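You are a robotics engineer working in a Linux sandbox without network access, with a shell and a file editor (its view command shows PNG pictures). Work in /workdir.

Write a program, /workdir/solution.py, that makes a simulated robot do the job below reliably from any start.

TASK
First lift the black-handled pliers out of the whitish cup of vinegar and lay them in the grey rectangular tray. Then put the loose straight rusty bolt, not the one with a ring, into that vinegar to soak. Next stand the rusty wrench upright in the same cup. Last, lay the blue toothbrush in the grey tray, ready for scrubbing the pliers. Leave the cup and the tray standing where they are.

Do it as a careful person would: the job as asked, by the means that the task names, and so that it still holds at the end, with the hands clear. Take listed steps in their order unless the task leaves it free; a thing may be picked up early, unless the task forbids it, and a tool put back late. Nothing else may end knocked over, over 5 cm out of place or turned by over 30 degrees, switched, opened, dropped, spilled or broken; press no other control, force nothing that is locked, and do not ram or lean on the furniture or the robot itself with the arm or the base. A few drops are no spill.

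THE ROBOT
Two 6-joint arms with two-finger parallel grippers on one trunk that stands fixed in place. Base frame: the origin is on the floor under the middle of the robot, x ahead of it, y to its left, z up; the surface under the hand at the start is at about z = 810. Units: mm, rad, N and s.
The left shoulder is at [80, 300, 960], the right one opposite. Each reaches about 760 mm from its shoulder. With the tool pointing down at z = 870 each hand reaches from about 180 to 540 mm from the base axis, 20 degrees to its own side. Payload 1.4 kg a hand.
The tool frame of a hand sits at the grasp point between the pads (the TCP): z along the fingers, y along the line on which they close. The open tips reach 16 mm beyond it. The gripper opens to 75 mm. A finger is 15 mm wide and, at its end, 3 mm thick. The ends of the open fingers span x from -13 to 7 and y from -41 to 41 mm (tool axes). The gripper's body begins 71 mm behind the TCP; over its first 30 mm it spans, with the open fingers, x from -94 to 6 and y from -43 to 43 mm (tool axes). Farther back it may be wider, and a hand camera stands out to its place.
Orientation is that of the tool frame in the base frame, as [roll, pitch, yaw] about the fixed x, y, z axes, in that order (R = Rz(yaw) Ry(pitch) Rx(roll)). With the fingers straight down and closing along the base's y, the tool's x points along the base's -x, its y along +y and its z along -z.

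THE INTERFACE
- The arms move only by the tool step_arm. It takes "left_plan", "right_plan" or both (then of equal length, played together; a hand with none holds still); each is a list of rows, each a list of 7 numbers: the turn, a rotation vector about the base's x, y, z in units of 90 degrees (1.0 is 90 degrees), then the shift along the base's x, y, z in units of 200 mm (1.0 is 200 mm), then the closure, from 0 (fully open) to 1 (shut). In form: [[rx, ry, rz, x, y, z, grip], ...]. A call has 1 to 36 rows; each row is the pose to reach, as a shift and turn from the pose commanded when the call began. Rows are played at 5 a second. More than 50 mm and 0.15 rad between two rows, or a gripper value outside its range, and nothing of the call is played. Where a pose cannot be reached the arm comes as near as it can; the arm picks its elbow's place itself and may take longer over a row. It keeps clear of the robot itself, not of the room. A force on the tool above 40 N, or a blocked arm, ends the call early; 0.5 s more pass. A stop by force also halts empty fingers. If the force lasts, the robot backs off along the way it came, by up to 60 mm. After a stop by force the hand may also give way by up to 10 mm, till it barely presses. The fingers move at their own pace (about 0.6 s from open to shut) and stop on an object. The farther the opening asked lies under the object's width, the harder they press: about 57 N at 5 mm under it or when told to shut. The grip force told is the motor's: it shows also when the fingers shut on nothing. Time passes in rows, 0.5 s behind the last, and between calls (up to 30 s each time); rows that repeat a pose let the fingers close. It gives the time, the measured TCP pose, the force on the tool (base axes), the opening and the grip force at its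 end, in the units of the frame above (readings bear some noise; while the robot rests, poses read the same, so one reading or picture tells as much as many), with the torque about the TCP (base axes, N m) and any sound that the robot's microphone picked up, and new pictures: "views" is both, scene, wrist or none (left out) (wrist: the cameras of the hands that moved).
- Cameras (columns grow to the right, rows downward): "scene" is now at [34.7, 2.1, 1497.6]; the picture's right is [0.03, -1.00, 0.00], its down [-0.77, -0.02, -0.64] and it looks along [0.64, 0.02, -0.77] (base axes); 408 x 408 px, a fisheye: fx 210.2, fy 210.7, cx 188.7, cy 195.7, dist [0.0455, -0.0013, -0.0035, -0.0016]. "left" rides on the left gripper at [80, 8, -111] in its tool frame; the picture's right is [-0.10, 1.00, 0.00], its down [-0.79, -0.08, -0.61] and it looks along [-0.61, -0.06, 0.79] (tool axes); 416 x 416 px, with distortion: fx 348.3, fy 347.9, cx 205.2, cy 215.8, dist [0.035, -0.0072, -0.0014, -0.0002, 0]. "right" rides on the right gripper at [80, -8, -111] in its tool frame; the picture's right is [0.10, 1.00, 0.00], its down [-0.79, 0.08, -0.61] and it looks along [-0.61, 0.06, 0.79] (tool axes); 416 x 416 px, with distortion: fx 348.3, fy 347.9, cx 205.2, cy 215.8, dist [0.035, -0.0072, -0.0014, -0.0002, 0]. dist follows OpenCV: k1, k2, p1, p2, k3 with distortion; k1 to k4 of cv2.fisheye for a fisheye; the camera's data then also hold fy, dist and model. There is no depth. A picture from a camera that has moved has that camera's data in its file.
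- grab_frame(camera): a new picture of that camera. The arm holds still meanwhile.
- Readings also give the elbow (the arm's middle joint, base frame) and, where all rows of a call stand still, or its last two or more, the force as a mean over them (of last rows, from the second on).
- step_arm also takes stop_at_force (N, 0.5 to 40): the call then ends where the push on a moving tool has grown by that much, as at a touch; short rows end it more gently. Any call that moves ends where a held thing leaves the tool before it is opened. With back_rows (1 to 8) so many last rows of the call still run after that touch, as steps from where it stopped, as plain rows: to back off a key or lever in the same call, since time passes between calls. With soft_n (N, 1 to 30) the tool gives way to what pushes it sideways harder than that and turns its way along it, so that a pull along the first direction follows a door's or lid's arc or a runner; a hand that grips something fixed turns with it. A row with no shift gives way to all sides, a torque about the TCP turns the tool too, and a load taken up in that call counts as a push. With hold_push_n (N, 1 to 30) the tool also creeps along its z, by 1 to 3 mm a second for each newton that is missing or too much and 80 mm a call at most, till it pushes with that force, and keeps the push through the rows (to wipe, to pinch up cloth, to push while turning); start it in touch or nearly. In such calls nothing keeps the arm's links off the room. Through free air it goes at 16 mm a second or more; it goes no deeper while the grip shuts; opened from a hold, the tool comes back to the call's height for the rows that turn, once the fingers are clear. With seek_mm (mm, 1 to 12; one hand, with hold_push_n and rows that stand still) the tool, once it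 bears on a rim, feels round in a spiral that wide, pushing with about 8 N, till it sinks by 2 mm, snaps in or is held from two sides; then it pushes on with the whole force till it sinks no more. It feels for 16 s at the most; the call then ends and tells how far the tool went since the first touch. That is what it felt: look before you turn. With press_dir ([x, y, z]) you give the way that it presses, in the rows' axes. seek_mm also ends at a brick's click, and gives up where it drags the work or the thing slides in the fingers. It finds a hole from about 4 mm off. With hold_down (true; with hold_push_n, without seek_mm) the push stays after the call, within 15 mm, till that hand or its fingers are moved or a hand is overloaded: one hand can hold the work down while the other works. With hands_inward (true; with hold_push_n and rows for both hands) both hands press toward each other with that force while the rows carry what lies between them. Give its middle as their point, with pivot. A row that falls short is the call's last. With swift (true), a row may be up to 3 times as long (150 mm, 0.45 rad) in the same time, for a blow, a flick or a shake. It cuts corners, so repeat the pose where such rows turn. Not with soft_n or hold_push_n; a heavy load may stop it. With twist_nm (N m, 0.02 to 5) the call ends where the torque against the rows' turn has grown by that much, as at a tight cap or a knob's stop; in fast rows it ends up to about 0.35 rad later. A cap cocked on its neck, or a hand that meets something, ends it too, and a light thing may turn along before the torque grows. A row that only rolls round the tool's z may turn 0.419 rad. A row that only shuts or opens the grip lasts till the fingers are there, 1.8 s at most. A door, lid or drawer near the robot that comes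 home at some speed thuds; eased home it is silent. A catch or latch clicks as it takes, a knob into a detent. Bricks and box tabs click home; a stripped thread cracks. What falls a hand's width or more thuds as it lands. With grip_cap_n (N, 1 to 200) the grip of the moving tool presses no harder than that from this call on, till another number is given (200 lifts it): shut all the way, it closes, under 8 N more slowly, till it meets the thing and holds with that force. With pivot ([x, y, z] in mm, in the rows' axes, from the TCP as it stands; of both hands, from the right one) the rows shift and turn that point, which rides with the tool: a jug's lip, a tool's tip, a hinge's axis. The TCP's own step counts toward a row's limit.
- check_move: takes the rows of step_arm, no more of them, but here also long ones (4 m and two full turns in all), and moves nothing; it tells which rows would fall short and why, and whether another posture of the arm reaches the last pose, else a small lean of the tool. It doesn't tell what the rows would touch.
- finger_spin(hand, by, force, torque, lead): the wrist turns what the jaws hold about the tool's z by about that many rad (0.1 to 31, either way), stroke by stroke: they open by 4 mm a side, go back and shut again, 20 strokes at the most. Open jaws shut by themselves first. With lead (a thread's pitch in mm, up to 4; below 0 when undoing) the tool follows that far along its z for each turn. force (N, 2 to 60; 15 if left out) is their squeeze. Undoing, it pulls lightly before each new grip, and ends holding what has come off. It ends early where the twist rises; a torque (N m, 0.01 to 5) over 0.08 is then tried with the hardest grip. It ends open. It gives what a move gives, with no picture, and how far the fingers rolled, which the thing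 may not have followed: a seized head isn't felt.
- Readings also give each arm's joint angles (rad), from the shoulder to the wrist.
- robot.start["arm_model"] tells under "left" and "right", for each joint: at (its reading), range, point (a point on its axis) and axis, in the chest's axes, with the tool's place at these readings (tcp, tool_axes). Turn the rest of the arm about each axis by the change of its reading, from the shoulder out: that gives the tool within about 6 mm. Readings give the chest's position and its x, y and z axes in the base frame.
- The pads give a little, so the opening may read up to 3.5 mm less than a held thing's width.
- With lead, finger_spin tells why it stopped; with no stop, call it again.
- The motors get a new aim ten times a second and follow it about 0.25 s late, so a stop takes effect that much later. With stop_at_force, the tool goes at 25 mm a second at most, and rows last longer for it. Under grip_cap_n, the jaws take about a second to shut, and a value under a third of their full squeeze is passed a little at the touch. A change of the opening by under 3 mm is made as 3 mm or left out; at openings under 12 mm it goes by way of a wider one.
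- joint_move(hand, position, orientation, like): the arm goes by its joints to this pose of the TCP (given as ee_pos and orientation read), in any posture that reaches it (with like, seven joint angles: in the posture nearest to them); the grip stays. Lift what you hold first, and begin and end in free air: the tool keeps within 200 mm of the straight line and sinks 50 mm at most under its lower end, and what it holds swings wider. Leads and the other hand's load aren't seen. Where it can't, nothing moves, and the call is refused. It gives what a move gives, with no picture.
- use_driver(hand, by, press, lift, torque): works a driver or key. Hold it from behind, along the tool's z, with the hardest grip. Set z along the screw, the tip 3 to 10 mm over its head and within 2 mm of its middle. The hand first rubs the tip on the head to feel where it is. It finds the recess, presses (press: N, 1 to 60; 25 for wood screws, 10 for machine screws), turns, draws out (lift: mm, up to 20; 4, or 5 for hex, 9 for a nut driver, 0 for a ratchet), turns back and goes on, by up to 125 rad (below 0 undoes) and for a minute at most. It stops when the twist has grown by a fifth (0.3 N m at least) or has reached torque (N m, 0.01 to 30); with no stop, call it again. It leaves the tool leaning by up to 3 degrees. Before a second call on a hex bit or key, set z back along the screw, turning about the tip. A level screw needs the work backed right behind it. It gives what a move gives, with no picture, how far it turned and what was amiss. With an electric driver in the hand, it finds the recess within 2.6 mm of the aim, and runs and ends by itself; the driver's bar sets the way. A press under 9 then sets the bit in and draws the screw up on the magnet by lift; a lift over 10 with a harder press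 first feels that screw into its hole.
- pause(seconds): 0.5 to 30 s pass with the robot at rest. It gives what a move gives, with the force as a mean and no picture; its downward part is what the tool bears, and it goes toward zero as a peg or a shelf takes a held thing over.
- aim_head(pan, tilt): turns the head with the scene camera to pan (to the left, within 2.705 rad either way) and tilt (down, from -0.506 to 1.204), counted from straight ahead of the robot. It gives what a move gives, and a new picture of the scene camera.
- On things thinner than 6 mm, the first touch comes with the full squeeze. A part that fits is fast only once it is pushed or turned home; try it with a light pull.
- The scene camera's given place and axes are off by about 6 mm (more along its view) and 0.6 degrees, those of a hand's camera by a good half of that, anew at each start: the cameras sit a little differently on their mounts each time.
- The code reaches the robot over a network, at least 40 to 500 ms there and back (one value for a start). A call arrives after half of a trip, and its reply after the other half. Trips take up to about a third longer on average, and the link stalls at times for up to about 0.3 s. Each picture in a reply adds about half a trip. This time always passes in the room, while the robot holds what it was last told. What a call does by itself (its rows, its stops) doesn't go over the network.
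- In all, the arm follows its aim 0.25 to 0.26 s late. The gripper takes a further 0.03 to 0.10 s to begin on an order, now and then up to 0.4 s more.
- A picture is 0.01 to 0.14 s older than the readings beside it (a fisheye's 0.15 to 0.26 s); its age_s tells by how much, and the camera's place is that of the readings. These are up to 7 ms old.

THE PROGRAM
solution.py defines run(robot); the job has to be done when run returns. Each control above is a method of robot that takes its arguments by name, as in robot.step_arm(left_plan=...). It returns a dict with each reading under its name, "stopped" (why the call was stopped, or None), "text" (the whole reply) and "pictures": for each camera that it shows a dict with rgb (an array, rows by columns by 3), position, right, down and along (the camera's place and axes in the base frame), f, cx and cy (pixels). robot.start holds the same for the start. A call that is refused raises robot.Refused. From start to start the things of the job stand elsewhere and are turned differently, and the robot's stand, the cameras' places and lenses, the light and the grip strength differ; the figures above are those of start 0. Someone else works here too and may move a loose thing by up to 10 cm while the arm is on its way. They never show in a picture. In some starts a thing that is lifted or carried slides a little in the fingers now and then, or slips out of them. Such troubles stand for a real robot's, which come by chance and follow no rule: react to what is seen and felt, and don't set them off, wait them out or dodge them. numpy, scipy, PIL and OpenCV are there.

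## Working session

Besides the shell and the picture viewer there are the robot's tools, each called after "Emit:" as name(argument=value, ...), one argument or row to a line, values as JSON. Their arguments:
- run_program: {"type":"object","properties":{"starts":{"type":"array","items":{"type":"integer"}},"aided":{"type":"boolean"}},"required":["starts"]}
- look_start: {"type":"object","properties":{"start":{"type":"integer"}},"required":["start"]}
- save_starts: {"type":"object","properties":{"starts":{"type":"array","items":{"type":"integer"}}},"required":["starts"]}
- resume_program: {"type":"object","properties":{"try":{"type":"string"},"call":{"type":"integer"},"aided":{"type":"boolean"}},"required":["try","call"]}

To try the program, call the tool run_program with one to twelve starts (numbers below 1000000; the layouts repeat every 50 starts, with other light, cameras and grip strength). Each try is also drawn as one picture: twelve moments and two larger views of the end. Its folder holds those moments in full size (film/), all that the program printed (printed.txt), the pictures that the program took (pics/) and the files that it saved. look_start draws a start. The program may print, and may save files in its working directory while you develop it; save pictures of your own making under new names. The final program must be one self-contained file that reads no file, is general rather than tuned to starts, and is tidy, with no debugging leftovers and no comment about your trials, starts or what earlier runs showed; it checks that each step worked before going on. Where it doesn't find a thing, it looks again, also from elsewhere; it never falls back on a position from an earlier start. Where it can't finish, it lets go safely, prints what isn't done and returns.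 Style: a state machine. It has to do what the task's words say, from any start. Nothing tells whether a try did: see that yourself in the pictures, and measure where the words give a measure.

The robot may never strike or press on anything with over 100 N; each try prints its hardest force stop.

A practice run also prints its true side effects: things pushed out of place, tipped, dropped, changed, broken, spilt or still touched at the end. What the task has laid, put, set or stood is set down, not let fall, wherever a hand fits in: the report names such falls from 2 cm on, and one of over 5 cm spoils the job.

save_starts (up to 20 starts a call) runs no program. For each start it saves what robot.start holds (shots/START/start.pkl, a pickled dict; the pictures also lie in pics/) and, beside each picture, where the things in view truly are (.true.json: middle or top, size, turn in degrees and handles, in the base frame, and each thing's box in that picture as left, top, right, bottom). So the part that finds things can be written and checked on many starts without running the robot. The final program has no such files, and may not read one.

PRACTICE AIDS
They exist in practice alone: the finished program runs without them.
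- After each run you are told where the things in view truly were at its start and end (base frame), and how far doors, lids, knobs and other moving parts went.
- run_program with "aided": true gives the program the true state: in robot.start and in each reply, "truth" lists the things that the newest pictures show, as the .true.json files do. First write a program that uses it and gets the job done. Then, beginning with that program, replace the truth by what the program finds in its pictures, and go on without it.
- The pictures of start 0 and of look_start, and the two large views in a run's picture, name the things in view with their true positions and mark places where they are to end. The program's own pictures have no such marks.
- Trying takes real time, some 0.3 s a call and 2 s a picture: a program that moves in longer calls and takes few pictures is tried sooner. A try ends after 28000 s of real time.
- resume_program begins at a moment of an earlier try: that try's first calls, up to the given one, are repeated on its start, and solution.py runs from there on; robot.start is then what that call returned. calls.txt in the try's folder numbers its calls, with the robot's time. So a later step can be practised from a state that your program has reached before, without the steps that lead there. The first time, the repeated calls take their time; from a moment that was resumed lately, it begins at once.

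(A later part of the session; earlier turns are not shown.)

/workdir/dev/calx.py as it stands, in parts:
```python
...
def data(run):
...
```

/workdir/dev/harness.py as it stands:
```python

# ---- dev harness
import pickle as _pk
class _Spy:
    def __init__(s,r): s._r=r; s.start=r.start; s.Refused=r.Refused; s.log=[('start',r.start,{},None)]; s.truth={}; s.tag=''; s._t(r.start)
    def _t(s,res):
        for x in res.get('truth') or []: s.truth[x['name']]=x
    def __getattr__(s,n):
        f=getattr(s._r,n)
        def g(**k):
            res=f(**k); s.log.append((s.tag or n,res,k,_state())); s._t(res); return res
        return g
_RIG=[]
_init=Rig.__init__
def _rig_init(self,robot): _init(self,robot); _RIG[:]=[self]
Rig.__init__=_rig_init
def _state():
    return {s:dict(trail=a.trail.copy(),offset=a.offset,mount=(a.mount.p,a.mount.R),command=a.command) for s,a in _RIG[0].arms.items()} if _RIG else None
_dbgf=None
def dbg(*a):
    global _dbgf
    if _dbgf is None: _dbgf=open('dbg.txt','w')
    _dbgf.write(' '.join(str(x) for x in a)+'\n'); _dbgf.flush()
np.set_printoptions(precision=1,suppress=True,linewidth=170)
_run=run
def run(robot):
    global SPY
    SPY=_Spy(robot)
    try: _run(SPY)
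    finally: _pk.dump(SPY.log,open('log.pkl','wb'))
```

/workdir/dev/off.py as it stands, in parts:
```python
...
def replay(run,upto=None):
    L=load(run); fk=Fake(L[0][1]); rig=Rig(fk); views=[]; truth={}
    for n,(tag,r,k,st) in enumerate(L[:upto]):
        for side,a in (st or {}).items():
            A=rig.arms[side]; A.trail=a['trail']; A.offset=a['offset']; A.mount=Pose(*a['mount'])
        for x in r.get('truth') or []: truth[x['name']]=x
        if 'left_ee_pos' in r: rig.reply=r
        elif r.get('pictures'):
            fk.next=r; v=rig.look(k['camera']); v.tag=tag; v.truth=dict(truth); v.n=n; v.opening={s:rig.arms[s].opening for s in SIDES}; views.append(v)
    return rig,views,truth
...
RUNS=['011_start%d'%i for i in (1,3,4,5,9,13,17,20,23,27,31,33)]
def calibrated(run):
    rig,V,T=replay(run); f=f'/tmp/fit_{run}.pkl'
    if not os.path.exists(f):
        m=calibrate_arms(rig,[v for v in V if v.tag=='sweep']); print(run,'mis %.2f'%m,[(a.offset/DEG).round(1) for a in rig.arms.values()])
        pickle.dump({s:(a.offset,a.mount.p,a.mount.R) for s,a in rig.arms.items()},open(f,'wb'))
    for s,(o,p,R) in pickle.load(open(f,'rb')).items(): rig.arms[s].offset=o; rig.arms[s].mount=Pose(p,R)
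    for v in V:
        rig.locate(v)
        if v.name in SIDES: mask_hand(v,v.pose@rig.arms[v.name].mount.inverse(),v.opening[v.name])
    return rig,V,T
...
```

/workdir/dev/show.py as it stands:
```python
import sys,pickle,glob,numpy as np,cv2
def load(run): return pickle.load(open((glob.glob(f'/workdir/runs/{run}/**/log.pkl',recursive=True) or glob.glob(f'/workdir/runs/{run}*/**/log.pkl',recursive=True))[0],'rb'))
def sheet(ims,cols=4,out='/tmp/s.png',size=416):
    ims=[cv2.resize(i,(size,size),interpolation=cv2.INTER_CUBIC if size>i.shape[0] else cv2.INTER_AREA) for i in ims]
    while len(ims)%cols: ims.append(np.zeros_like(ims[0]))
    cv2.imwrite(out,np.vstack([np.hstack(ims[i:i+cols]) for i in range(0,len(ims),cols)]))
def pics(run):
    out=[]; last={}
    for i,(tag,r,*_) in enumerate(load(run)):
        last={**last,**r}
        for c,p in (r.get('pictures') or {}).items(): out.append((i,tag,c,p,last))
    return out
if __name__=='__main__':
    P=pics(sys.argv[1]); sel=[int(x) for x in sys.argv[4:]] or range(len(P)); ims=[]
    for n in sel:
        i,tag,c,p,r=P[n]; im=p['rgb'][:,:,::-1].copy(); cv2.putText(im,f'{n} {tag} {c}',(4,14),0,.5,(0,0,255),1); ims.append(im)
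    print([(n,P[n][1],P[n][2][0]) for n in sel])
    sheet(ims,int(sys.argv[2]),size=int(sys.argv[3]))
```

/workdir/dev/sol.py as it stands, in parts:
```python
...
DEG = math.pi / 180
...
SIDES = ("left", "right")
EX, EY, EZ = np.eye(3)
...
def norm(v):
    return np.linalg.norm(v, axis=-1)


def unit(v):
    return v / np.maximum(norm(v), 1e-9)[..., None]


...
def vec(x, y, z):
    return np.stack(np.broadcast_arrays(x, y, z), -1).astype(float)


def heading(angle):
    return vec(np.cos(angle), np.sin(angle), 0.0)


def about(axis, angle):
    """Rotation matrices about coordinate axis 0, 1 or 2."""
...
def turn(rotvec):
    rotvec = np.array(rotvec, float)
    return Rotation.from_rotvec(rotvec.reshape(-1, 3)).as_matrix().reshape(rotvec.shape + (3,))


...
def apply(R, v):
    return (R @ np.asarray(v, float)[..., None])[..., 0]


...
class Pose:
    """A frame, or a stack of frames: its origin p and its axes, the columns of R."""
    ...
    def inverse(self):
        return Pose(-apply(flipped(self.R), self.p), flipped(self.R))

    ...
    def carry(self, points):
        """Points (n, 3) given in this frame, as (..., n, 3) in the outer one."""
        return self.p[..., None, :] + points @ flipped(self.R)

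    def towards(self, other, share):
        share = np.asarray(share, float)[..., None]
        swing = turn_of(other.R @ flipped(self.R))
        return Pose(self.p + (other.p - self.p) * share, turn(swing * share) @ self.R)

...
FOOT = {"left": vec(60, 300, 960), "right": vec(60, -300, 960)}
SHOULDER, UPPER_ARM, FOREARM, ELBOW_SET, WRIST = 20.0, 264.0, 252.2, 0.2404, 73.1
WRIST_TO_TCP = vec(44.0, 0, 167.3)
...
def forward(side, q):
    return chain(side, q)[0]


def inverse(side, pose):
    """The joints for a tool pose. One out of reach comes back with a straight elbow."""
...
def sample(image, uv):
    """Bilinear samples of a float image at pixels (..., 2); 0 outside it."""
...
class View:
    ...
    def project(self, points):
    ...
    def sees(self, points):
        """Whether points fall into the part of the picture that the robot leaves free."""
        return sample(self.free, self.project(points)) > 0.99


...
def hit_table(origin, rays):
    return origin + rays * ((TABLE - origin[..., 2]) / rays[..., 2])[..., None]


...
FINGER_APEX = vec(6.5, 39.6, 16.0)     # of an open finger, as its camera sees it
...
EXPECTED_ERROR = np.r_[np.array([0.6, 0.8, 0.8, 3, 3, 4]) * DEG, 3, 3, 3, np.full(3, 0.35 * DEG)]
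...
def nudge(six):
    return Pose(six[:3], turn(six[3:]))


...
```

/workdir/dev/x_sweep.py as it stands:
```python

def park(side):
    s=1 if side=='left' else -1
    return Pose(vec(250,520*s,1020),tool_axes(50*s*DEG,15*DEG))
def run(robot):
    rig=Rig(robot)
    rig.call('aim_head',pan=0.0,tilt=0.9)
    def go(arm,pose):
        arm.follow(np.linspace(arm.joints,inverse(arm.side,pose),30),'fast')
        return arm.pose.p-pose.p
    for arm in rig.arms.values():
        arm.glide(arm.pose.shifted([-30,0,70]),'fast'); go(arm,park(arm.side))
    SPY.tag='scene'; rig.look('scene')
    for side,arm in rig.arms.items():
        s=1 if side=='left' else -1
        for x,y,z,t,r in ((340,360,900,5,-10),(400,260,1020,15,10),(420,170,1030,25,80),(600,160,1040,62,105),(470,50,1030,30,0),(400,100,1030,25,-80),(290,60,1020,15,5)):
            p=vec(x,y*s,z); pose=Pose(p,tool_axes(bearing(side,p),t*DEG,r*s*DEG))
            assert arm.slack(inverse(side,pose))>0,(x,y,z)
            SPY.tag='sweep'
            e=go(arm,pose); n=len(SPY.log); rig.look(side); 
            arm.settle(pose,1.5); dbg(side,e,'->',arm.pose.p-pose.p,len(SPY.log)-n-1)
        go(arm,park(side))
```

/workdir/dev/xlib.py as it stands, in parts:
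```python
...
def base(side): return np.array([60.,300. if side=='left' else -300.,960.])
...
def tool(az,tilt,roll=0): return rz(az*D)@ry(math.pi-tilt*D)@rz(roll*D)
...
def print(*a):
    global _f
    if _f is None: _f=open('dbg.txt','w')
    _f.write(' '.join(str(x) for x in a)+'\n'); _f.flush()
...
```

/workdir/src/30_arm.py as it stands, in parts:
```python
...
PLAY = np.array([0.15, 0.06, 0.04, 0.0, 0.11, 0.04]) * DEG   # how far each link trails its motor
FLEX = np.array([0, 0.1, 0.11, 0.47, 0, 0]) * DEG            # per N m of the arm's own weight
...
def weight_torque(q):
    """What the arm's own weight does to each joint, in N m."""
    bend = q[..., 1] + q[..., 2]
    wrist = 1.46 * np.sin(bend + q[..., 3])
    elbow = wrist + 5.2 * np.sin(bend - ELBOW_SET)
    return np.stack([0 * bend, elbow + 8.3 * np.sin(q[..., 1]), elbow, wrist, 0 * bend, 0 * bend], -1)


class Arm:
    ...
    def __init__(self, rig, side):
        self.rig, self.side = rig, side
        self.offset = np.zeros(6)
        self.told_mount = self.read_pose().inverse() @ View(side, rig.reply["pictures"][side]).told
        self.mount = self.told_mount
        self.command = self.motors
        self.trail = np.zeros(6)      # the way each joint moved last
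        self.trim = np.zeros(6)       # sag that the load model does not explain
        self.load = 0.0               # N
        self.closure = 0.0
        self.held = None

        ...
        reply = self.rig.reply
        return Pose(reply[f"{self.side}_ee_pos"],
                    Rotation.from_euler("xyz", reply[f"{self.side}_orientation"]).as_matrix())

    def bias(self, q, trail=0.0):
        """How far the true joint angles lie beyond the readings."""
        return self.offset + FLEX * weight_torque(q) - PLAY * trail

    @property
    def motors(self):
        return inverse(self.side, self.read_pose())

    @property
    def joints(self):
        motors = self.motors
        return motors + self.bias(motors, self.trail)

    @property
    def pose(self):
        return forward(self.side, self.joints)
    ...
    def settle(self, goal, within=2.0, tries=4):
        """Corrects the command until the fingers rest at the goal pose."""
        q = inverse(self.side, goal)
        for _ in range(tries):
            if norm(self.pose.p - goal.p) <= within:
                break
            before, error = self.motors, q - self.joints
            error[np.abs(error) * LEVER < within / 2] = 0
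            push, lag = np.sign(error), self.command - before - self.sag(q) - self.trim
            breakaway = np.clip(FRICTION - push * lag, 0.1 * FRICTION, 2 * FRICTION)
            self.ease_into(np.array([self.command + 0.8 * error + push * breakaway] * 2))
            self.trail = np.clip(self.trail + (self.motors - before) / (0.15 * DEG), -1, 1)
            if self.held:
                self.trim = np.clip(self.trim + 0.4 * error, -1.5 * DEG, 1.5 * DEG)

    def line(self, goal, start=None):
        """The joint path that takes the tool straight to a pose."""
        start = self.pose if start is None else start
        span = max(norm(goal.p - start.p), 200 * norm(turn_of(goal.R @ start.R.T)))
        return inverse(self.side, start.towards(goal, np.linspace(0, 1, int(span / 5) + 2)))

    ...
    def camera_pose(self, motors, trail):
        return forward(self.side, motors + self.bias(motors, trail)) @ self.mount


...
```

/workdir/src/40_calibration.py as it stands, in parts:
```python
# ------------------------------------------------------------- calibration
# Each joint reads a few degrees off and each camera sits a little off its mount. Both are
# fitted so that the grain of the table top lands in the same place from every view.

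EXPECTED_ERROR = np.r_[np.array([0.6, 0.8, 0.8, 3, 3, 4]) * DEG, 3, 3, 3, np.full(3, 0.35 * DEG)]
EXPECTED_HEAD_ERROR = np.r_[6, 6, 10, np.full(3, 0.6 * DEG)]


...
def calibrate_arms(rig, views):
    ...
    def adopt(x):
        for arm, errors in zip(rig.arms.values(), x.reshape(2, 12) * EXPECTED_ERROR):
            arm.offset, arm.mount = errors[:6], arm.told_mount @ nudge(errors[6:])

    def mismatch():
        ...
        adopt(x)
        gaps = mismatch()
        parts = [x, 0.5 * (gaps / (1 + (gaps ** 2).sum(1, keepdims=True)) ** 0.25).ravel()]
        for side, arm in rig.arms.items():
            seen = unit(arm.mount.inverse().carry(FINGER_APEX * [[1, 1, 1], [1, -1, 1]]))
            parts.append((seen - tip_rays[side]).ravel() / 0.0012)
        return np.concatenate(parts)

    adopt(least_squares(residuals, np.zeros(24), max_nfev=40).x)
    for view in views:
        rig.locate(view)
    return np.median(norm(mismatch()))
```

View /tmp/s.png

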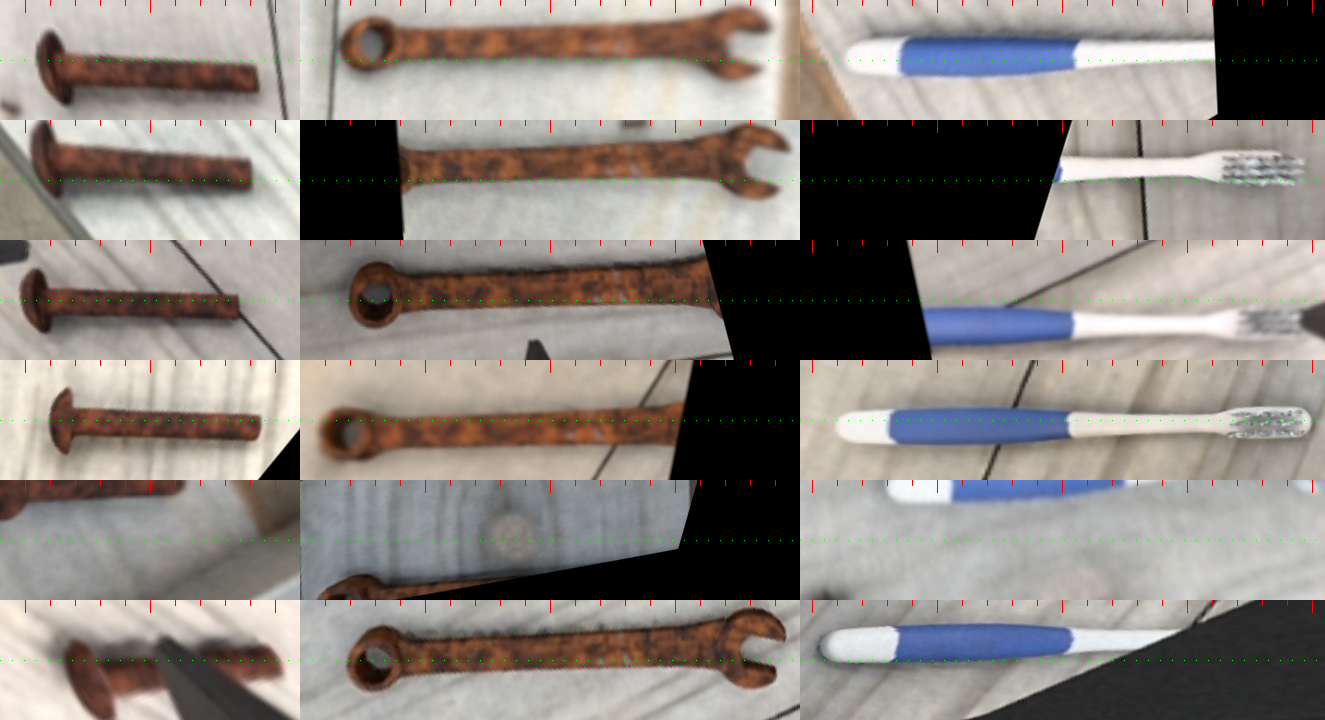

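```bash
cd /workdir; cat > dev/_a.py <<'E'
from calx import *
def fit(d,sig,wm=.5,dz=0,dg=0,show=False):
    isl=np.array([s=='left' for s in d['side']]); n=len(isl); M={}; EE=np.r_[np.array(sig)*DEG,EXPECTED_ERROR[6:]]
    def cams(x):
        p=np.zeros((n,3)); R=np.zeros((n,3,3))
        for k,s in enumerate(SIDES):
            e=x[12*k:12*k+12]*EE; m=isl==(k==0); M[s]=d['mount'][s]@nudge(e[6:]); q=d['q'][m]
            C=forward(s,q+e[:6]+FLEX*weight_torque(q)-PLAY*d['trail'][m])@M[s]; p[m]=C.p+EZ*dz*x[24]+(1-2*k)*dg*vec(x[25],x[26],x[27]); R[m]=C.R
        return Pose(p,R)
    def mis(x):
        C=cams(x)[d['index']]; s=hit_table(C.p,apply(C.R,d['local'])); return (s[0]-s[1])[:,:2]
    def res(x):
        gp=mis(x); parts=[x,wm*(gp/(1+(gp**2).sum(1,keepdims=True))**.25).ravel()]
        for s in SIDES: parts.append((unit(M[s].inverse().carry(FINGER_APEX*[[1,1,1],[1,-1,1]]))-d['tips'][s]).ravel()/.0012)
        return np.concatenate(parts)
    s=least_squares(res,np.zeros(28),max_nfev=30); x=s.x
    e=x[:24].reshape(2,12)*EE/np.r_[[DEG]*6,1,1,1,[DEG]*3]; g=norm(mis(x)); cross=isl[d['index'][0]]!=isl[d['index'][1]]
    print('  mis %.2f cross %.2f (%d)'%(np.median(g),np.median(g[cross]),cross.sum()),e[0,:9],e[1,:9],x[24]*dz and round(x[24]*dz,1),x[25:]*dg if dg else '')
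for run in ('011_start9','011_start27','011_start33'):
    d=data(run); print(run)
    fit(d,[.6,.8,.8,3,3,4]); fit(d,[.1,.8,.8,3,3,4]);fit(d,[.6,.8,.8,3,3,4],.1); fit(d,[.3,.3,.3,3,3,4],.1); fit(d,[.6,.8,.8,3,3,4],dz=10); fit(d,[.6,.8,.8,3,3,4],dg=5)
E
python3 dev/_a.py
```

```text
011_start9
  mis 1.07 cross 1.01 (970) [-3.  -1.6  0.1 -2.7  2.2  1.2  1.3  1.9  2. ] [-2.4 -0.5  0.2  5.3  1.5 -1.4 -1.7 -3.2  7. ] 0.0 
  mis 1.70 cross 1.71 (970) [-2.2 -1.9  0.4 -2.6  2.5  1.1  1.2  1.7  1.8] [-1.5 -0.3 -0.2  5.1  1.7 -1.1 -1.7 -2.5  7.3] 0.0 
  mis 1.95 cross 1.80 (970) [-2.5 -1.5  0.2 -2.6  2.3  0.9  1.2  1.7 -0.9] [-1.5 -0.1 -0.   4.9  1.7 -1.  -1.7 -2.9  5. ] 0.0 
  mis 3.76 cross 4.62 (970) [-1.3 -0.9 -0.2 -2.2  2.5  0.9  1.2  1.1 -1.2] [-0.3  0.  -0.1  4.1  2.1 -0.7 -1.8 -2.4  5. ] 0.0 
  mis 1.05 cross 1.00 (970) [-3.  -1.7 -0.2 -2.4  2.2  1.2  1.3  2.   1.8] [-2.4 -0.7  0.   5.5  1.4 -1.4 -1.7 -3.2  6.8] -2.5 
  mis 0.91 cross 0.81 (970) [-0.8 -1.2  0.7 -3.5  2.3  1.2  1.3  1.9  3. ] [-0.2 -1.2 -0.2  5.9  1.4 -1.3 -1.7 -3.1  6.6] -0.0 [-13.    0.6   7.3]
011_start27
  mis 1.16 cross 1.19 (835) [-2.1 -1.7  0.6 -0.3  1.5  3.9  0.2  1.1  5.2] [-1.4 -1.2  0.7  4.8  0.1 -3.1  2.5  0.8  6. ] 0.0 
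  mis 1.48 cross 1.50 (835) [-1.4 -2.1  1.1 -0.2  1.8  3.8  0.2  1.2  4.9] [-0.9 -1.1  0.4  4.7  0.2 -3.2  2.5  1.   6.5] 0.0 
  mis 1.51 cross 1.62 (835) [-1.7 -1.6  0.4  0.   1.6  3.8  0.1  1.   4.1] [-0.9 -0.8  0.4  4.6  0.4 -3.   2.7  1.2  4.5] 0.0 
  mis 2.82 cross 3.53 (835) [-0.9 -0.8 -0.2  0.3  1.9  3.9 -0.   0.5  4. ] [-0.2 -0.2 -0.   4.3  0.5 -3.   2.8  1.2  4.5] 0.0 
  mis 1.12 cross 1.13 (835) [-2.1 -1.9  0.3  0.1  1.5  3.9  0.2  1.2  5. ] [-1.4 -1.4  0.3  5.2  0.1 -3.1  2.5  0.8  5.8] -4.0 
  mis 1.05 cross 1.05 (835) [-0.7 -1.6  0.8 -0.6  1.6  3.9  0.2  1.2  6. ] [ 0.1 -1.4  0.4  5.  -0.  -3.1  2.5  0.9  6.3] 0.0 [-8.1  2.   2.9]
011_start33
  mis 1.44 cross 1.61 (1188) [ 1.  -1.3  0.6  2.3  2.8  1.1  0.1 -0.3  2.7] [ 1.5 -1.6  0.7 -0.   0.5  1.6 -2.3 -0.9  5.9] 0.0 
  mis 1.58 cross 1.62 (1188) [ 0.7 -1.1  0.4  2.3  2.7  1.   0.1 -0.2  2.8] [ 1.1 -1.9  1.  -0.1  0.3  1.5 -2.2 -0.9  5.6] 0.0 
  mis 1.93 cross 1.99 (1188) [ 0.7 -0.9  0.4  2.1  2.6  0.8 -0.1 -0.2  0.8] [ 1.3 -1.5  0.6  0.   0.5  1.7 -2.3 -1.1  3.8] 0.0 
  mis 2.46 cross 2.85 (1188) [ 0.3 -0.3 -0.1  2.1  2.4  0.6 -0.2 -0.3  0.7] [ 0.8 -0.8 -0.   0.3  0.2  1.5 -2.2 -1.5  3.6] 0.0 
  mis 1.36 cross 1.63 (1188) [ 1.  -1.5 -0.1  3.   2.8  1.1  0.  -0.4  2.6] [ 1.5 -1.8  0.   0.7  0.5  1.7 -2.3 -0.9  5.8] -5.3 
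  mis 1.09 cross 1.28 (1188) [ 0.  -1.7  0.1  2.7  3.   1.2 -0.   0.   3. ] [ 0.5 -1.6  1.1 -0.7  0.4  1.7 -2.2 -0.6  7. ] -0.0 [ 6.6  3.5 -5.1]
```

```bash
cd /workdir; cat > dev/_a.py <<'E'
from calx import *
def fit(d,dg=0,tl=0,ln=0,ax=0):
    isl=np.array([s=='left' for s in d['side']]); n=len(isl); M={}; EE=np.r_[np.array([.6,1.5,.8,3,3,4])*DEG,EXPECTED_ERROR[6:]]
    def fw(s,q,L,A):
        R=turn(np.r_[A[:2],0])@about(2,q[:,0]); p=FOOT[s]+R@vec(20,0,0)
        R=R@about(1,q[:,1]); p=p+R@vec(0,0,264+L[0]); R=R@about(2,A[2])@about(0,A[3])@about(1,q[:,2]); p=p+R@about(1,-ELBOW_SET)@vec(0,0,252.2+L[1])
        R=R@about(2,A[4])@about(1,q[:,3]); p=p+R@vec(0,0,73.1+L[2]); R=R@about(2,A[5])@about(0,q[:,4])@about(1,A[6])@about(2,q[:,5]); return Pose(p+R@WRIST_TO_TCP,R)
    def cams(x):
        p=np.zeros((n,3)); R=np.zeros((n,3,3))
        for k,s in enumerate(SIDES):
            e=x[12*k:12*k+12]*EE; m=isl==(k==0); M[s]=d['mount'][s]@nudge(e[6:]); q=d['q'][m]; y=x[24+13*k:37+13*k]
            C=fw(s,q+e[:6]+FLEX*weight_torque(q)-PLAY*d['trail'][m],ln*y[3:6],y[6:]*DEG*np.r_[tl,tl,[ax]*5])@M[s]; p[m]=C.p+dg*y[:3]; R[m]=C.R
        return Pose(p,R)
    def mis(x):
        C=cams(x)[d['index']]; s=hit_table(C.p,apply(C.R,d['local'])); return (s[0]-s[1])[:,:2]
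    def res(x):
        gp=mis(x); parts=[x,.5*(gp/(1+(gp**2).sum(1,keepdims=True))**.25).ravel()]
        for s in SIDES: parts.append((unit(M[s].inverse().carry(FINGER_APEX*[[1,1,1],[1,-1,1]]))-d['tips'][s]).ravel()/.0012)
        return np.concatenate(parts)
    s=least_squares(res,np.zeros(50),max_nfev=15); x=s.x
    e=x[:24].reshape(2,12)*EE/np.r_[[DEG]*6,1,1,1,[DEG]*3]; g=norm(mis(x)); y=x[24:].reshape(2,13)*np.r_[[dg]*3,[ln]*3,tl,tl,[ax]*5]
    print('  mis %.2f cost %d'%(np.median(g),s.cost),e[0,:3],e[1,:3],y[0][y[0]!=0],y[1][y[1]!=0])
for run in ('011_start9','011_start1','011_start33','011_start4'):
    d=data(run); print(run)
    fit(d); fit(d,6); fit(d,0,.7); fit(d,0,0,3); fit(d,0,0,0,.7); fit(d,6,.7)
E
python3 dev/_a.py
```

```text
011_start9
  mis 1.08 cost 588 [-3.  -1.6  0.1] [-2.4 -0.5  0.2] [] []
  mis 0.90 cost 520 [-0.9 -1.3  0.5] [-0.4 -1.4 -0.3] [-12.2   0.3   5. ] [12.2 -0.3 -9.5]
  mis 0.88 cost 533 [-2.9 -1.9  0.1] [-2.4 -1.1  0.2] [-0.   0.2] [-0.6  0.1]
  mis 0.98 cost 546 [-3.3 -1.5 -0.1] [-2.7 -1.1  0.3] [0.7 1.8 1.5] [-2.8 -1.3  2.1]
  mis 0.90 cost 536 [-2.7 -1.6  0.1] [-1.7 -0.5  0.2] [-0.2  0.2 -0.1 -0.9  1.5] [-0.7  0.3 -0.2 -1.8 -1.1]
  mis 0.79 cost 482 [-0.8 -1.6  0.3] [-0.5 -1.3 -0.3] [-11.8  -1.8   2.8   0.1   0. ] [11.8  1.8 -8.  -0.5 -0.1]
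011_start1
  mis 1.36 cost 366 [-1.1 -1.4 -0. ] [-0.5 -1.8  0.7] [] []
  mis 1.23 cost 343 [-0.5 -1.3  0.7] [ 0.1 -1.7  0.9] [-3.8  2.2  6.1] [ 3.8 -2.2  2. ]
  mis 0.95 cost 276 [-0.7 -1.   0.2] [-0.6 -0.8  0.5] [-0.2 -0.6] [ 0. -1.]
  mis 1.30 cost 352 [-1.3 -1.5 -0.3] [-0.8 -1.9  0.7] [-0.2  2.5  1.5] [-1.  -1.   0.6]
  mis 1.21 cost 336 [-0.8 -1.5  0.1] [-0.5 -1.7  0.8] [-0.1  0.2  0.2 -0.2  1.8] [-0.1  0.2 -0.  -1.2  0.1]
  mis 0.95 cost 268 [-0.2 -1.   0.5] [-0.1 -0.8  0.9] [-2.7 -0.1  1.7 -0.2 -0.6] [ 2.7  0.1  3.2 -0.  -1. ]
011_start33
  mis 1.44 cost 489 [ 1.  -1.3  0.6] [ 1.5 -1.6  0.7] [] []
  mis 1.09 cost 368 [ 0.1 -1.7  0.2] [ 0.6 -1.6  1.1] [ 6.1  3.7 -4.2] [-6.1 -3.7  5.8]
  mis 0.91 cost 280 [ 1.3 -0.7  0.8] [ 1.  -1.7  0.9] [ 0.3 -1.1] [-0.  -0.5]
  mis 1.16 cost 412 [ 1.4 -1.3  0.6] [ 1.8 -1.7  0.4] [-2.2 -4.7  0.3] [-1.4 -0.   0.2]
  mis 1.28 cost 393 [ 0.8 -1.2  0.4] [ 0.7 -1.7  0.7] [ 0.4 -0.1  0.5  1.4 -0.3] [ 0.5 -0.3 -0.3  0.1  0.8]
  mis 0.76 cost 246 [ 0.4 -0.8  0.3] [ 0.2 -1.5  0.9] [ 5.3  1.2 -4.1  0.1 -1.1] [-5.3 -1.2  1.2  0.  -0.5]
011_start4
  mis 1.25 cost 452 [-1.2 -1.7  0.6] [-0.7 -1.2  0.3] [] []
  mis 0.92 cost 332 [-0.6 -1.8  1.1] [ 0.1 -1.7  0.3] [-4.8  4.1  4.3] [ 4.8 -4.1 -2.4]
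  mis 1.04 cost 344 [-1.  -1.4  0.8] [-1.  -1.3  0.7] [-0.1 -0.6] [-0.5 -0.6]
  mis 0.98 cost 375 [-1.5 -1.8  0.5] [-0.9 -1.4  0.5] [-1.7 -0.9  0.4] [-2.8 -4.   0.4]
  mis 1.02 cost 363 [-0.6 -1.6  0.5] [-0.7 -1.1  0.1] [-0.5  0.2  0.2 -0.4 -0. ] [-0.3 -0.  -0.6 -0.4 -0.1]
  mis 0.88 cost 300 [-0.4 -1.3  0.8] [-0.1 -1.4  0.3] [-4.7  2.5  0.9 -0.2 -0.5] [ 4.7 -2.5 -2.3 -0.3 -0.5]
```

```bash
cd /workdir; python3 - <<'E'
p='/workdir/src/30_arm.py'; s=open(p).read()
s=s.replace('''        self.offset = np.zeros(6)
''','''        self.offset, self.base = np.zeros(6), Pose(np.zeros(3), np.eye(3))
''')
s=s.replace('''    @property
    def pose(self):
        return forward(self.side, self.joints)
''','''    def tool(self, q):
        return self.base @ forward(self.side, q)

    def solve(self, pose):
        return inverse(self.side, self.base.inverse() @ pose)

    @property
    def pose(self):
        return self.tool(self.joints)
''')
s=s.replace("        q = inverse(self.side, goal)\n","        q = self.solve(goal)\n")
s=s.replace("return inverse(self.side, start.towards(","return self.solve(start.towards(")
s=s.replace("return forward(self.side, motors + self.bias(motors, trail)) @ self.mount","return self.tool(motors + self.bias(motors, trail)) @ self.mount")
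open(p,'w').write(s)
p='/workdir/src/40_calibration.py'; s=open(p).read()
s=s.replace('''# Each joint reads a few degrees off and each camera sits a little off its mount. Both are
# fitted so that the grain of the table top lands in the same place from every view.

EXPECTED_ERROR = np.r_[np.array([0.6, 0.8, 0.8, 3, 3, 4]) * DEG, 3, 3, 3, np.full(3, 0.35 * DEG)]
EXPECTED_HEAD_ERROR = np.r_[6, 6, 10, np.full(3, 0.6 * DEG)]
''','''# The joints read up to some degrees off, and arms and cameras sit a little off their mounts.
# All this is fitted so that the grain of the table lands in the same place from every view.

EXPECTED_ERROR = np.r_[np.array([0.3, 1.2, 0.8, 3, 3, 4]) * DEG,    # joints
                       3, 3, 4, np.full(3, 0.35 * DEG),             # camera
                       6, 4, 4, np.array([0.5, 0.8, 0.01]) * DEG]   # arm
''')
s=s.replace('''x.reshape(2, 12) * EXPECTED_ERROR):
            arm.offset, arm.mount = errors[:6], arm.told_mount @ nudge(errors[6:])
''','''x.reshape(2, -1) * EXPECTED_ERROR):
            foot = Pose(FOOT[arm.side], np.eye(3))
            arm.offset, arm.mount = errors[:6], arm.told_mount @ nudge(errors[6:12])
            arm.base = foot @ nudge(errors[12:]) @ foot.inverse()
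''')
s=s.replace("np.zeros(24), max_nfev=40","np.zeros(2 * len(EXPECTED_ERROR)), max_nfev=20")
open(p,'w').write(s)
p='/workdir/dev/harness.py'; s=open(p).read()
s=s.replace("mount=(a.mount.p,a.mount.R),","mount=(a.mount.p,a.mount.R),base=(a.base.p,a.base.R),"); open(p,'w').write(s)
p='/workdir/dev/off.py'; s=open(p).read()
s=s.replace("A.mount=Pose(*a['mount'])","A.mount=Pose(*a['mount']); A.base=Pose(*a.get('base',(np.zeros(3),np.eye(3))))")
s=s.replace("(a.offset,a.mount.p,a.mount.R)","(a.offset,a.mount.p,a.mount.R,a.base.p,a.base.R)").replace("for s,(o,p,R) in","for s,(o,p,R,bp,bR) in").replace("rig.arms[s].mount=Pose(p,R)","rig.arms[s].mount=Pose(p,R); rig.arms[s].base=Pose(bp,bR)")
open(p,'w').write(s)
E
dev/build.sh dev/x_sweep.py; rm /tmp/fit_*; (OMP_NUM_THREADS=1 python3 -c "
import sys; sys.path.insert(0,'dev')
from off import *
for r in RUNS[:6]: calibrated(r)" & OMP_NUM_THREADS=1 python3 -c "
import sys; sys.path.insert(0,'dev')
from off import *
for r in RUNS[6:]: calibrated(r)"; wait) | cut -c1-22 | paste -s; cat runs/00[6-9]*/dbg.txt 2>/dev/null | head -0; for r in 006 007 008 009; do python3 - <<E
import sys; sys.path.insert(0,'dev')
from show import *
P=pics('$r'); print('$r',' '.join(f'{n}:{p[1]}/{p[2][0]}' for n,p in enumerate(P)))
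E
done
```

```text
011_start17 mis 0.71 [	011_start20 mis 0.81 [	011_start23 mis 0.74 [	011_start27 mis 0.74 [	011_start31 mis 0.75 [	011_start33 mis 0.77 [	011_start1 mis 0.94 [a	011_start3 mis 0.86 [a	011_start4 mis 0.92 [a	011_start5 mis 0.76 [a	011_start9 mis 0.80 [a	011_start13 mis 0.84 [
006 0:start/s 1:start/r 2:start/l 3:head/s 4:long-nose pliers,pliers handle/r 5:long-nose pliers,pliers handle/r 6:at/r 7:shut/r 8:coach bolt/s 9:up/r 10:coach bolt/s 11:coach bolt/s 12:coach bolt/s 13:coach bolt/s 14:hang/r 15:coach bolt/s
007 0:start/s 1:start/r 2:start/l 3:head/s 4:long-nose pliers,pliers handle/r 5:long-nose pliers,pliers handle/r 6:long-nose pliers,pliers handle/s 7:long-nose pliers,pliers handle/s 8:long-nose pliers,pliers handle/s
008 0:long-nose pliers/s 1:flat/r 2:long-nose pliers/s
009 0:long-nose pliers/s 1:long-nose pliers/s 2:long-nose pliers/s 3:long-nose pliers/s 4:hang/r 5:long-nose pliers/s 6:long-nose pliers/s 7:long-nose pliers/s 8:long-nose pliers/s 9:long-nose pliers/s 10:long-nose pliers/s 11:long-nose pliers/s 12:down/r 13:long-nose pliers/s 14:long-nose pliers/s 15:lying/r 16:shut/r 17:coach bolt/s 18:coach bolt/s 19:coach bolt/s 20:coach bolt/s 21:coach bolt,fish print cup/s
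```

```bash
cd /workdir; python3 - <<'E'
import sys; sys.path.insert(0,'dev')
from show import *
A=pics('009'); B=pics('006')
ims=[p[3]['rgb'][:,:,::-1].copy() for p in (B[5],B[6],A[4],A[12],A[15],A[16],B[9],B[14])]
sheet(ims,4,size=400)
for n in (12,15): print([ (x['name'],x['centre'],x['size'],x['yaw'],x['tilt']) for x in A[n][4]['truth'] if 'plier' in x['name'] or 'tray' in x['name']])
E
```

```text
Traceback (most recent call last):
  File "<stdin>", line 6, in <module>
KeyError: 'size'
```

View /tmp/s.png

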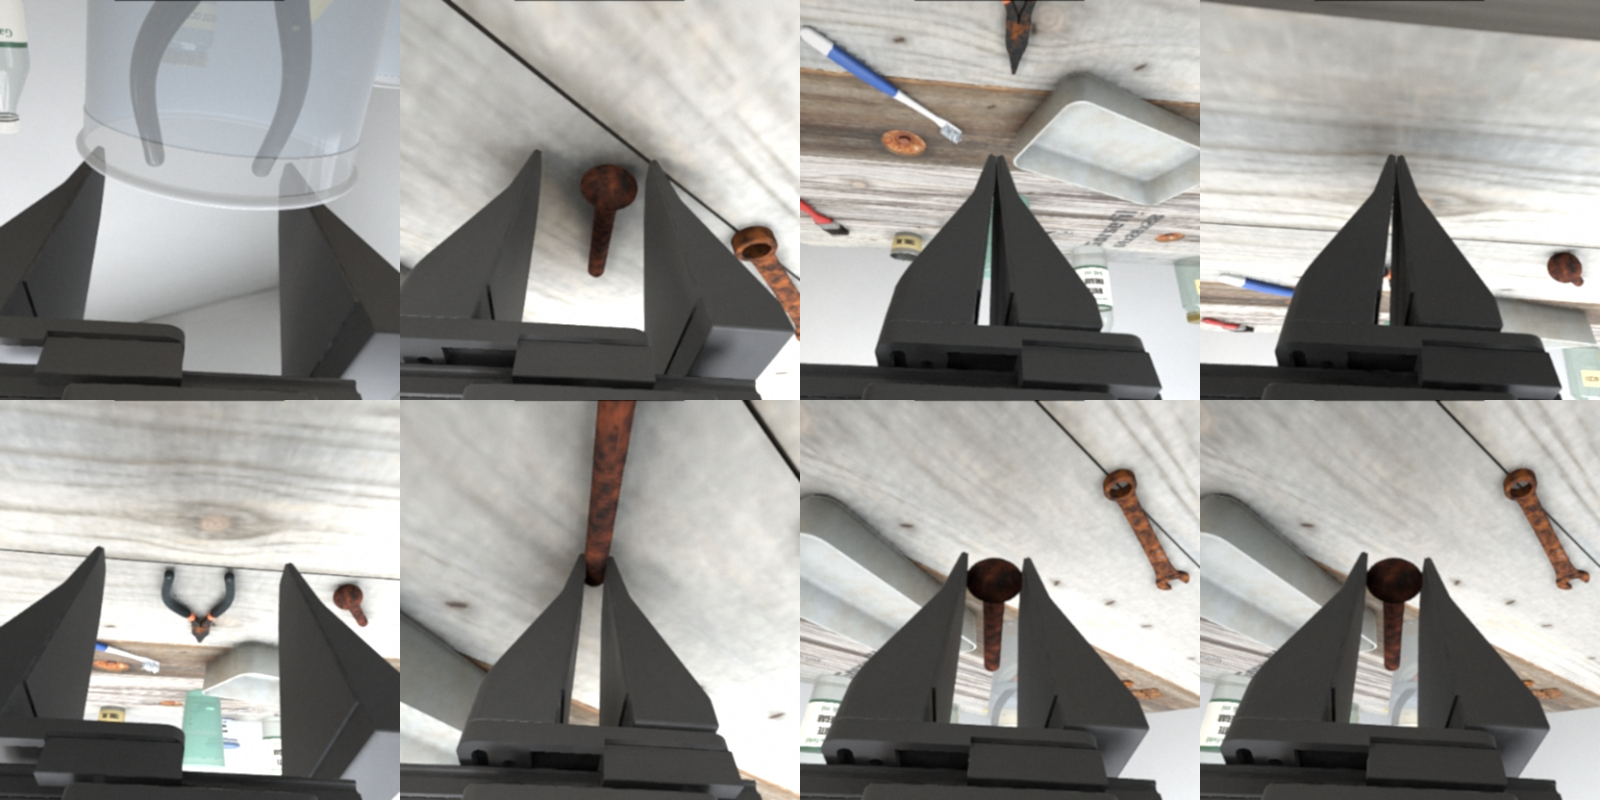

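```bash
cd /workdir; cat > dev/_a.py <<'E'
from off import *
rows=[]
for run in ('011_start3','011_start23','011_start27'):
    rig,V,T=calibrated(run); c=np.array(T['fish print cup']['centre']); c[2]=0; row=[]
    tip=c+[25.5,22,964.5]; d=-(heading(22*DEG)*np.sin(20*DEG)+EZ*np.cos(20*DEG)); y=heading(112*DEG); P=Pose(tip,np.array([d,y,np.cross(d,y)]).T)
    x=np.arange(-20,180,.4); yy=np.arange(-50,50,.4)
    pts=P.carry(vec(x[None],yy[:,None],0).reshape(-1,3)).reshape(len(yy),len(x),3)
    cs=sorted([(v.sees(pts).mean()**3*abs(unit(v.pose.p-pts[125,250])@P.R[:,2])/norm(v.pose.p-P.p),v) for v in V if v.tag=='sweep'],key=lambda a:-a[0])
    for _,v in cs[:3]:
        im=np.clip(sample(v.rgb,v.project(pts)),0,255).astype(np.uint8)[:,:,::-1].copy()
        for k in range(-20,180,10): cv2.line(im,(int((k+20)/.4),0),(int((k+20)/.4),5 if k%50 else 12),(0,0,255))
        im[::25,::25]=(0,255,0); row.append(im)
    rows.append(np.hstack(row))
cv2.imwrite('/tmp/s.png',np.vstack(rows))
print(T['long-nose pliers'],T['soaking tray'],T['fish print cup'])
E
python3 dev/_a.py
```

```text
{'name': 'long-nose pliers', 'centre': [472.0, 54.0, 889.0], 'size': [161.0, 49.0, 11.0], 'yaw': -155.0, 'tilt': 70, 'foot_top_z': [811.0, 967.0]} {'name': 'soaking tray', 'centre': [501.0, -159.0, 832.0], 'size': [240.0, 130.0, 45.0], 'yaw': 97.0, 'tilt': 0, 'foot_top_z': [810.0, 855.0]} {'name': 'fish print cup', 'centre': [461.0, 60.0, 877.0], 'size': [91.0, 91.0, 134.0], 'yaw': -90.0, 'tilt': 0, 'foot_top_z': [810.0, 944.0]}
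```

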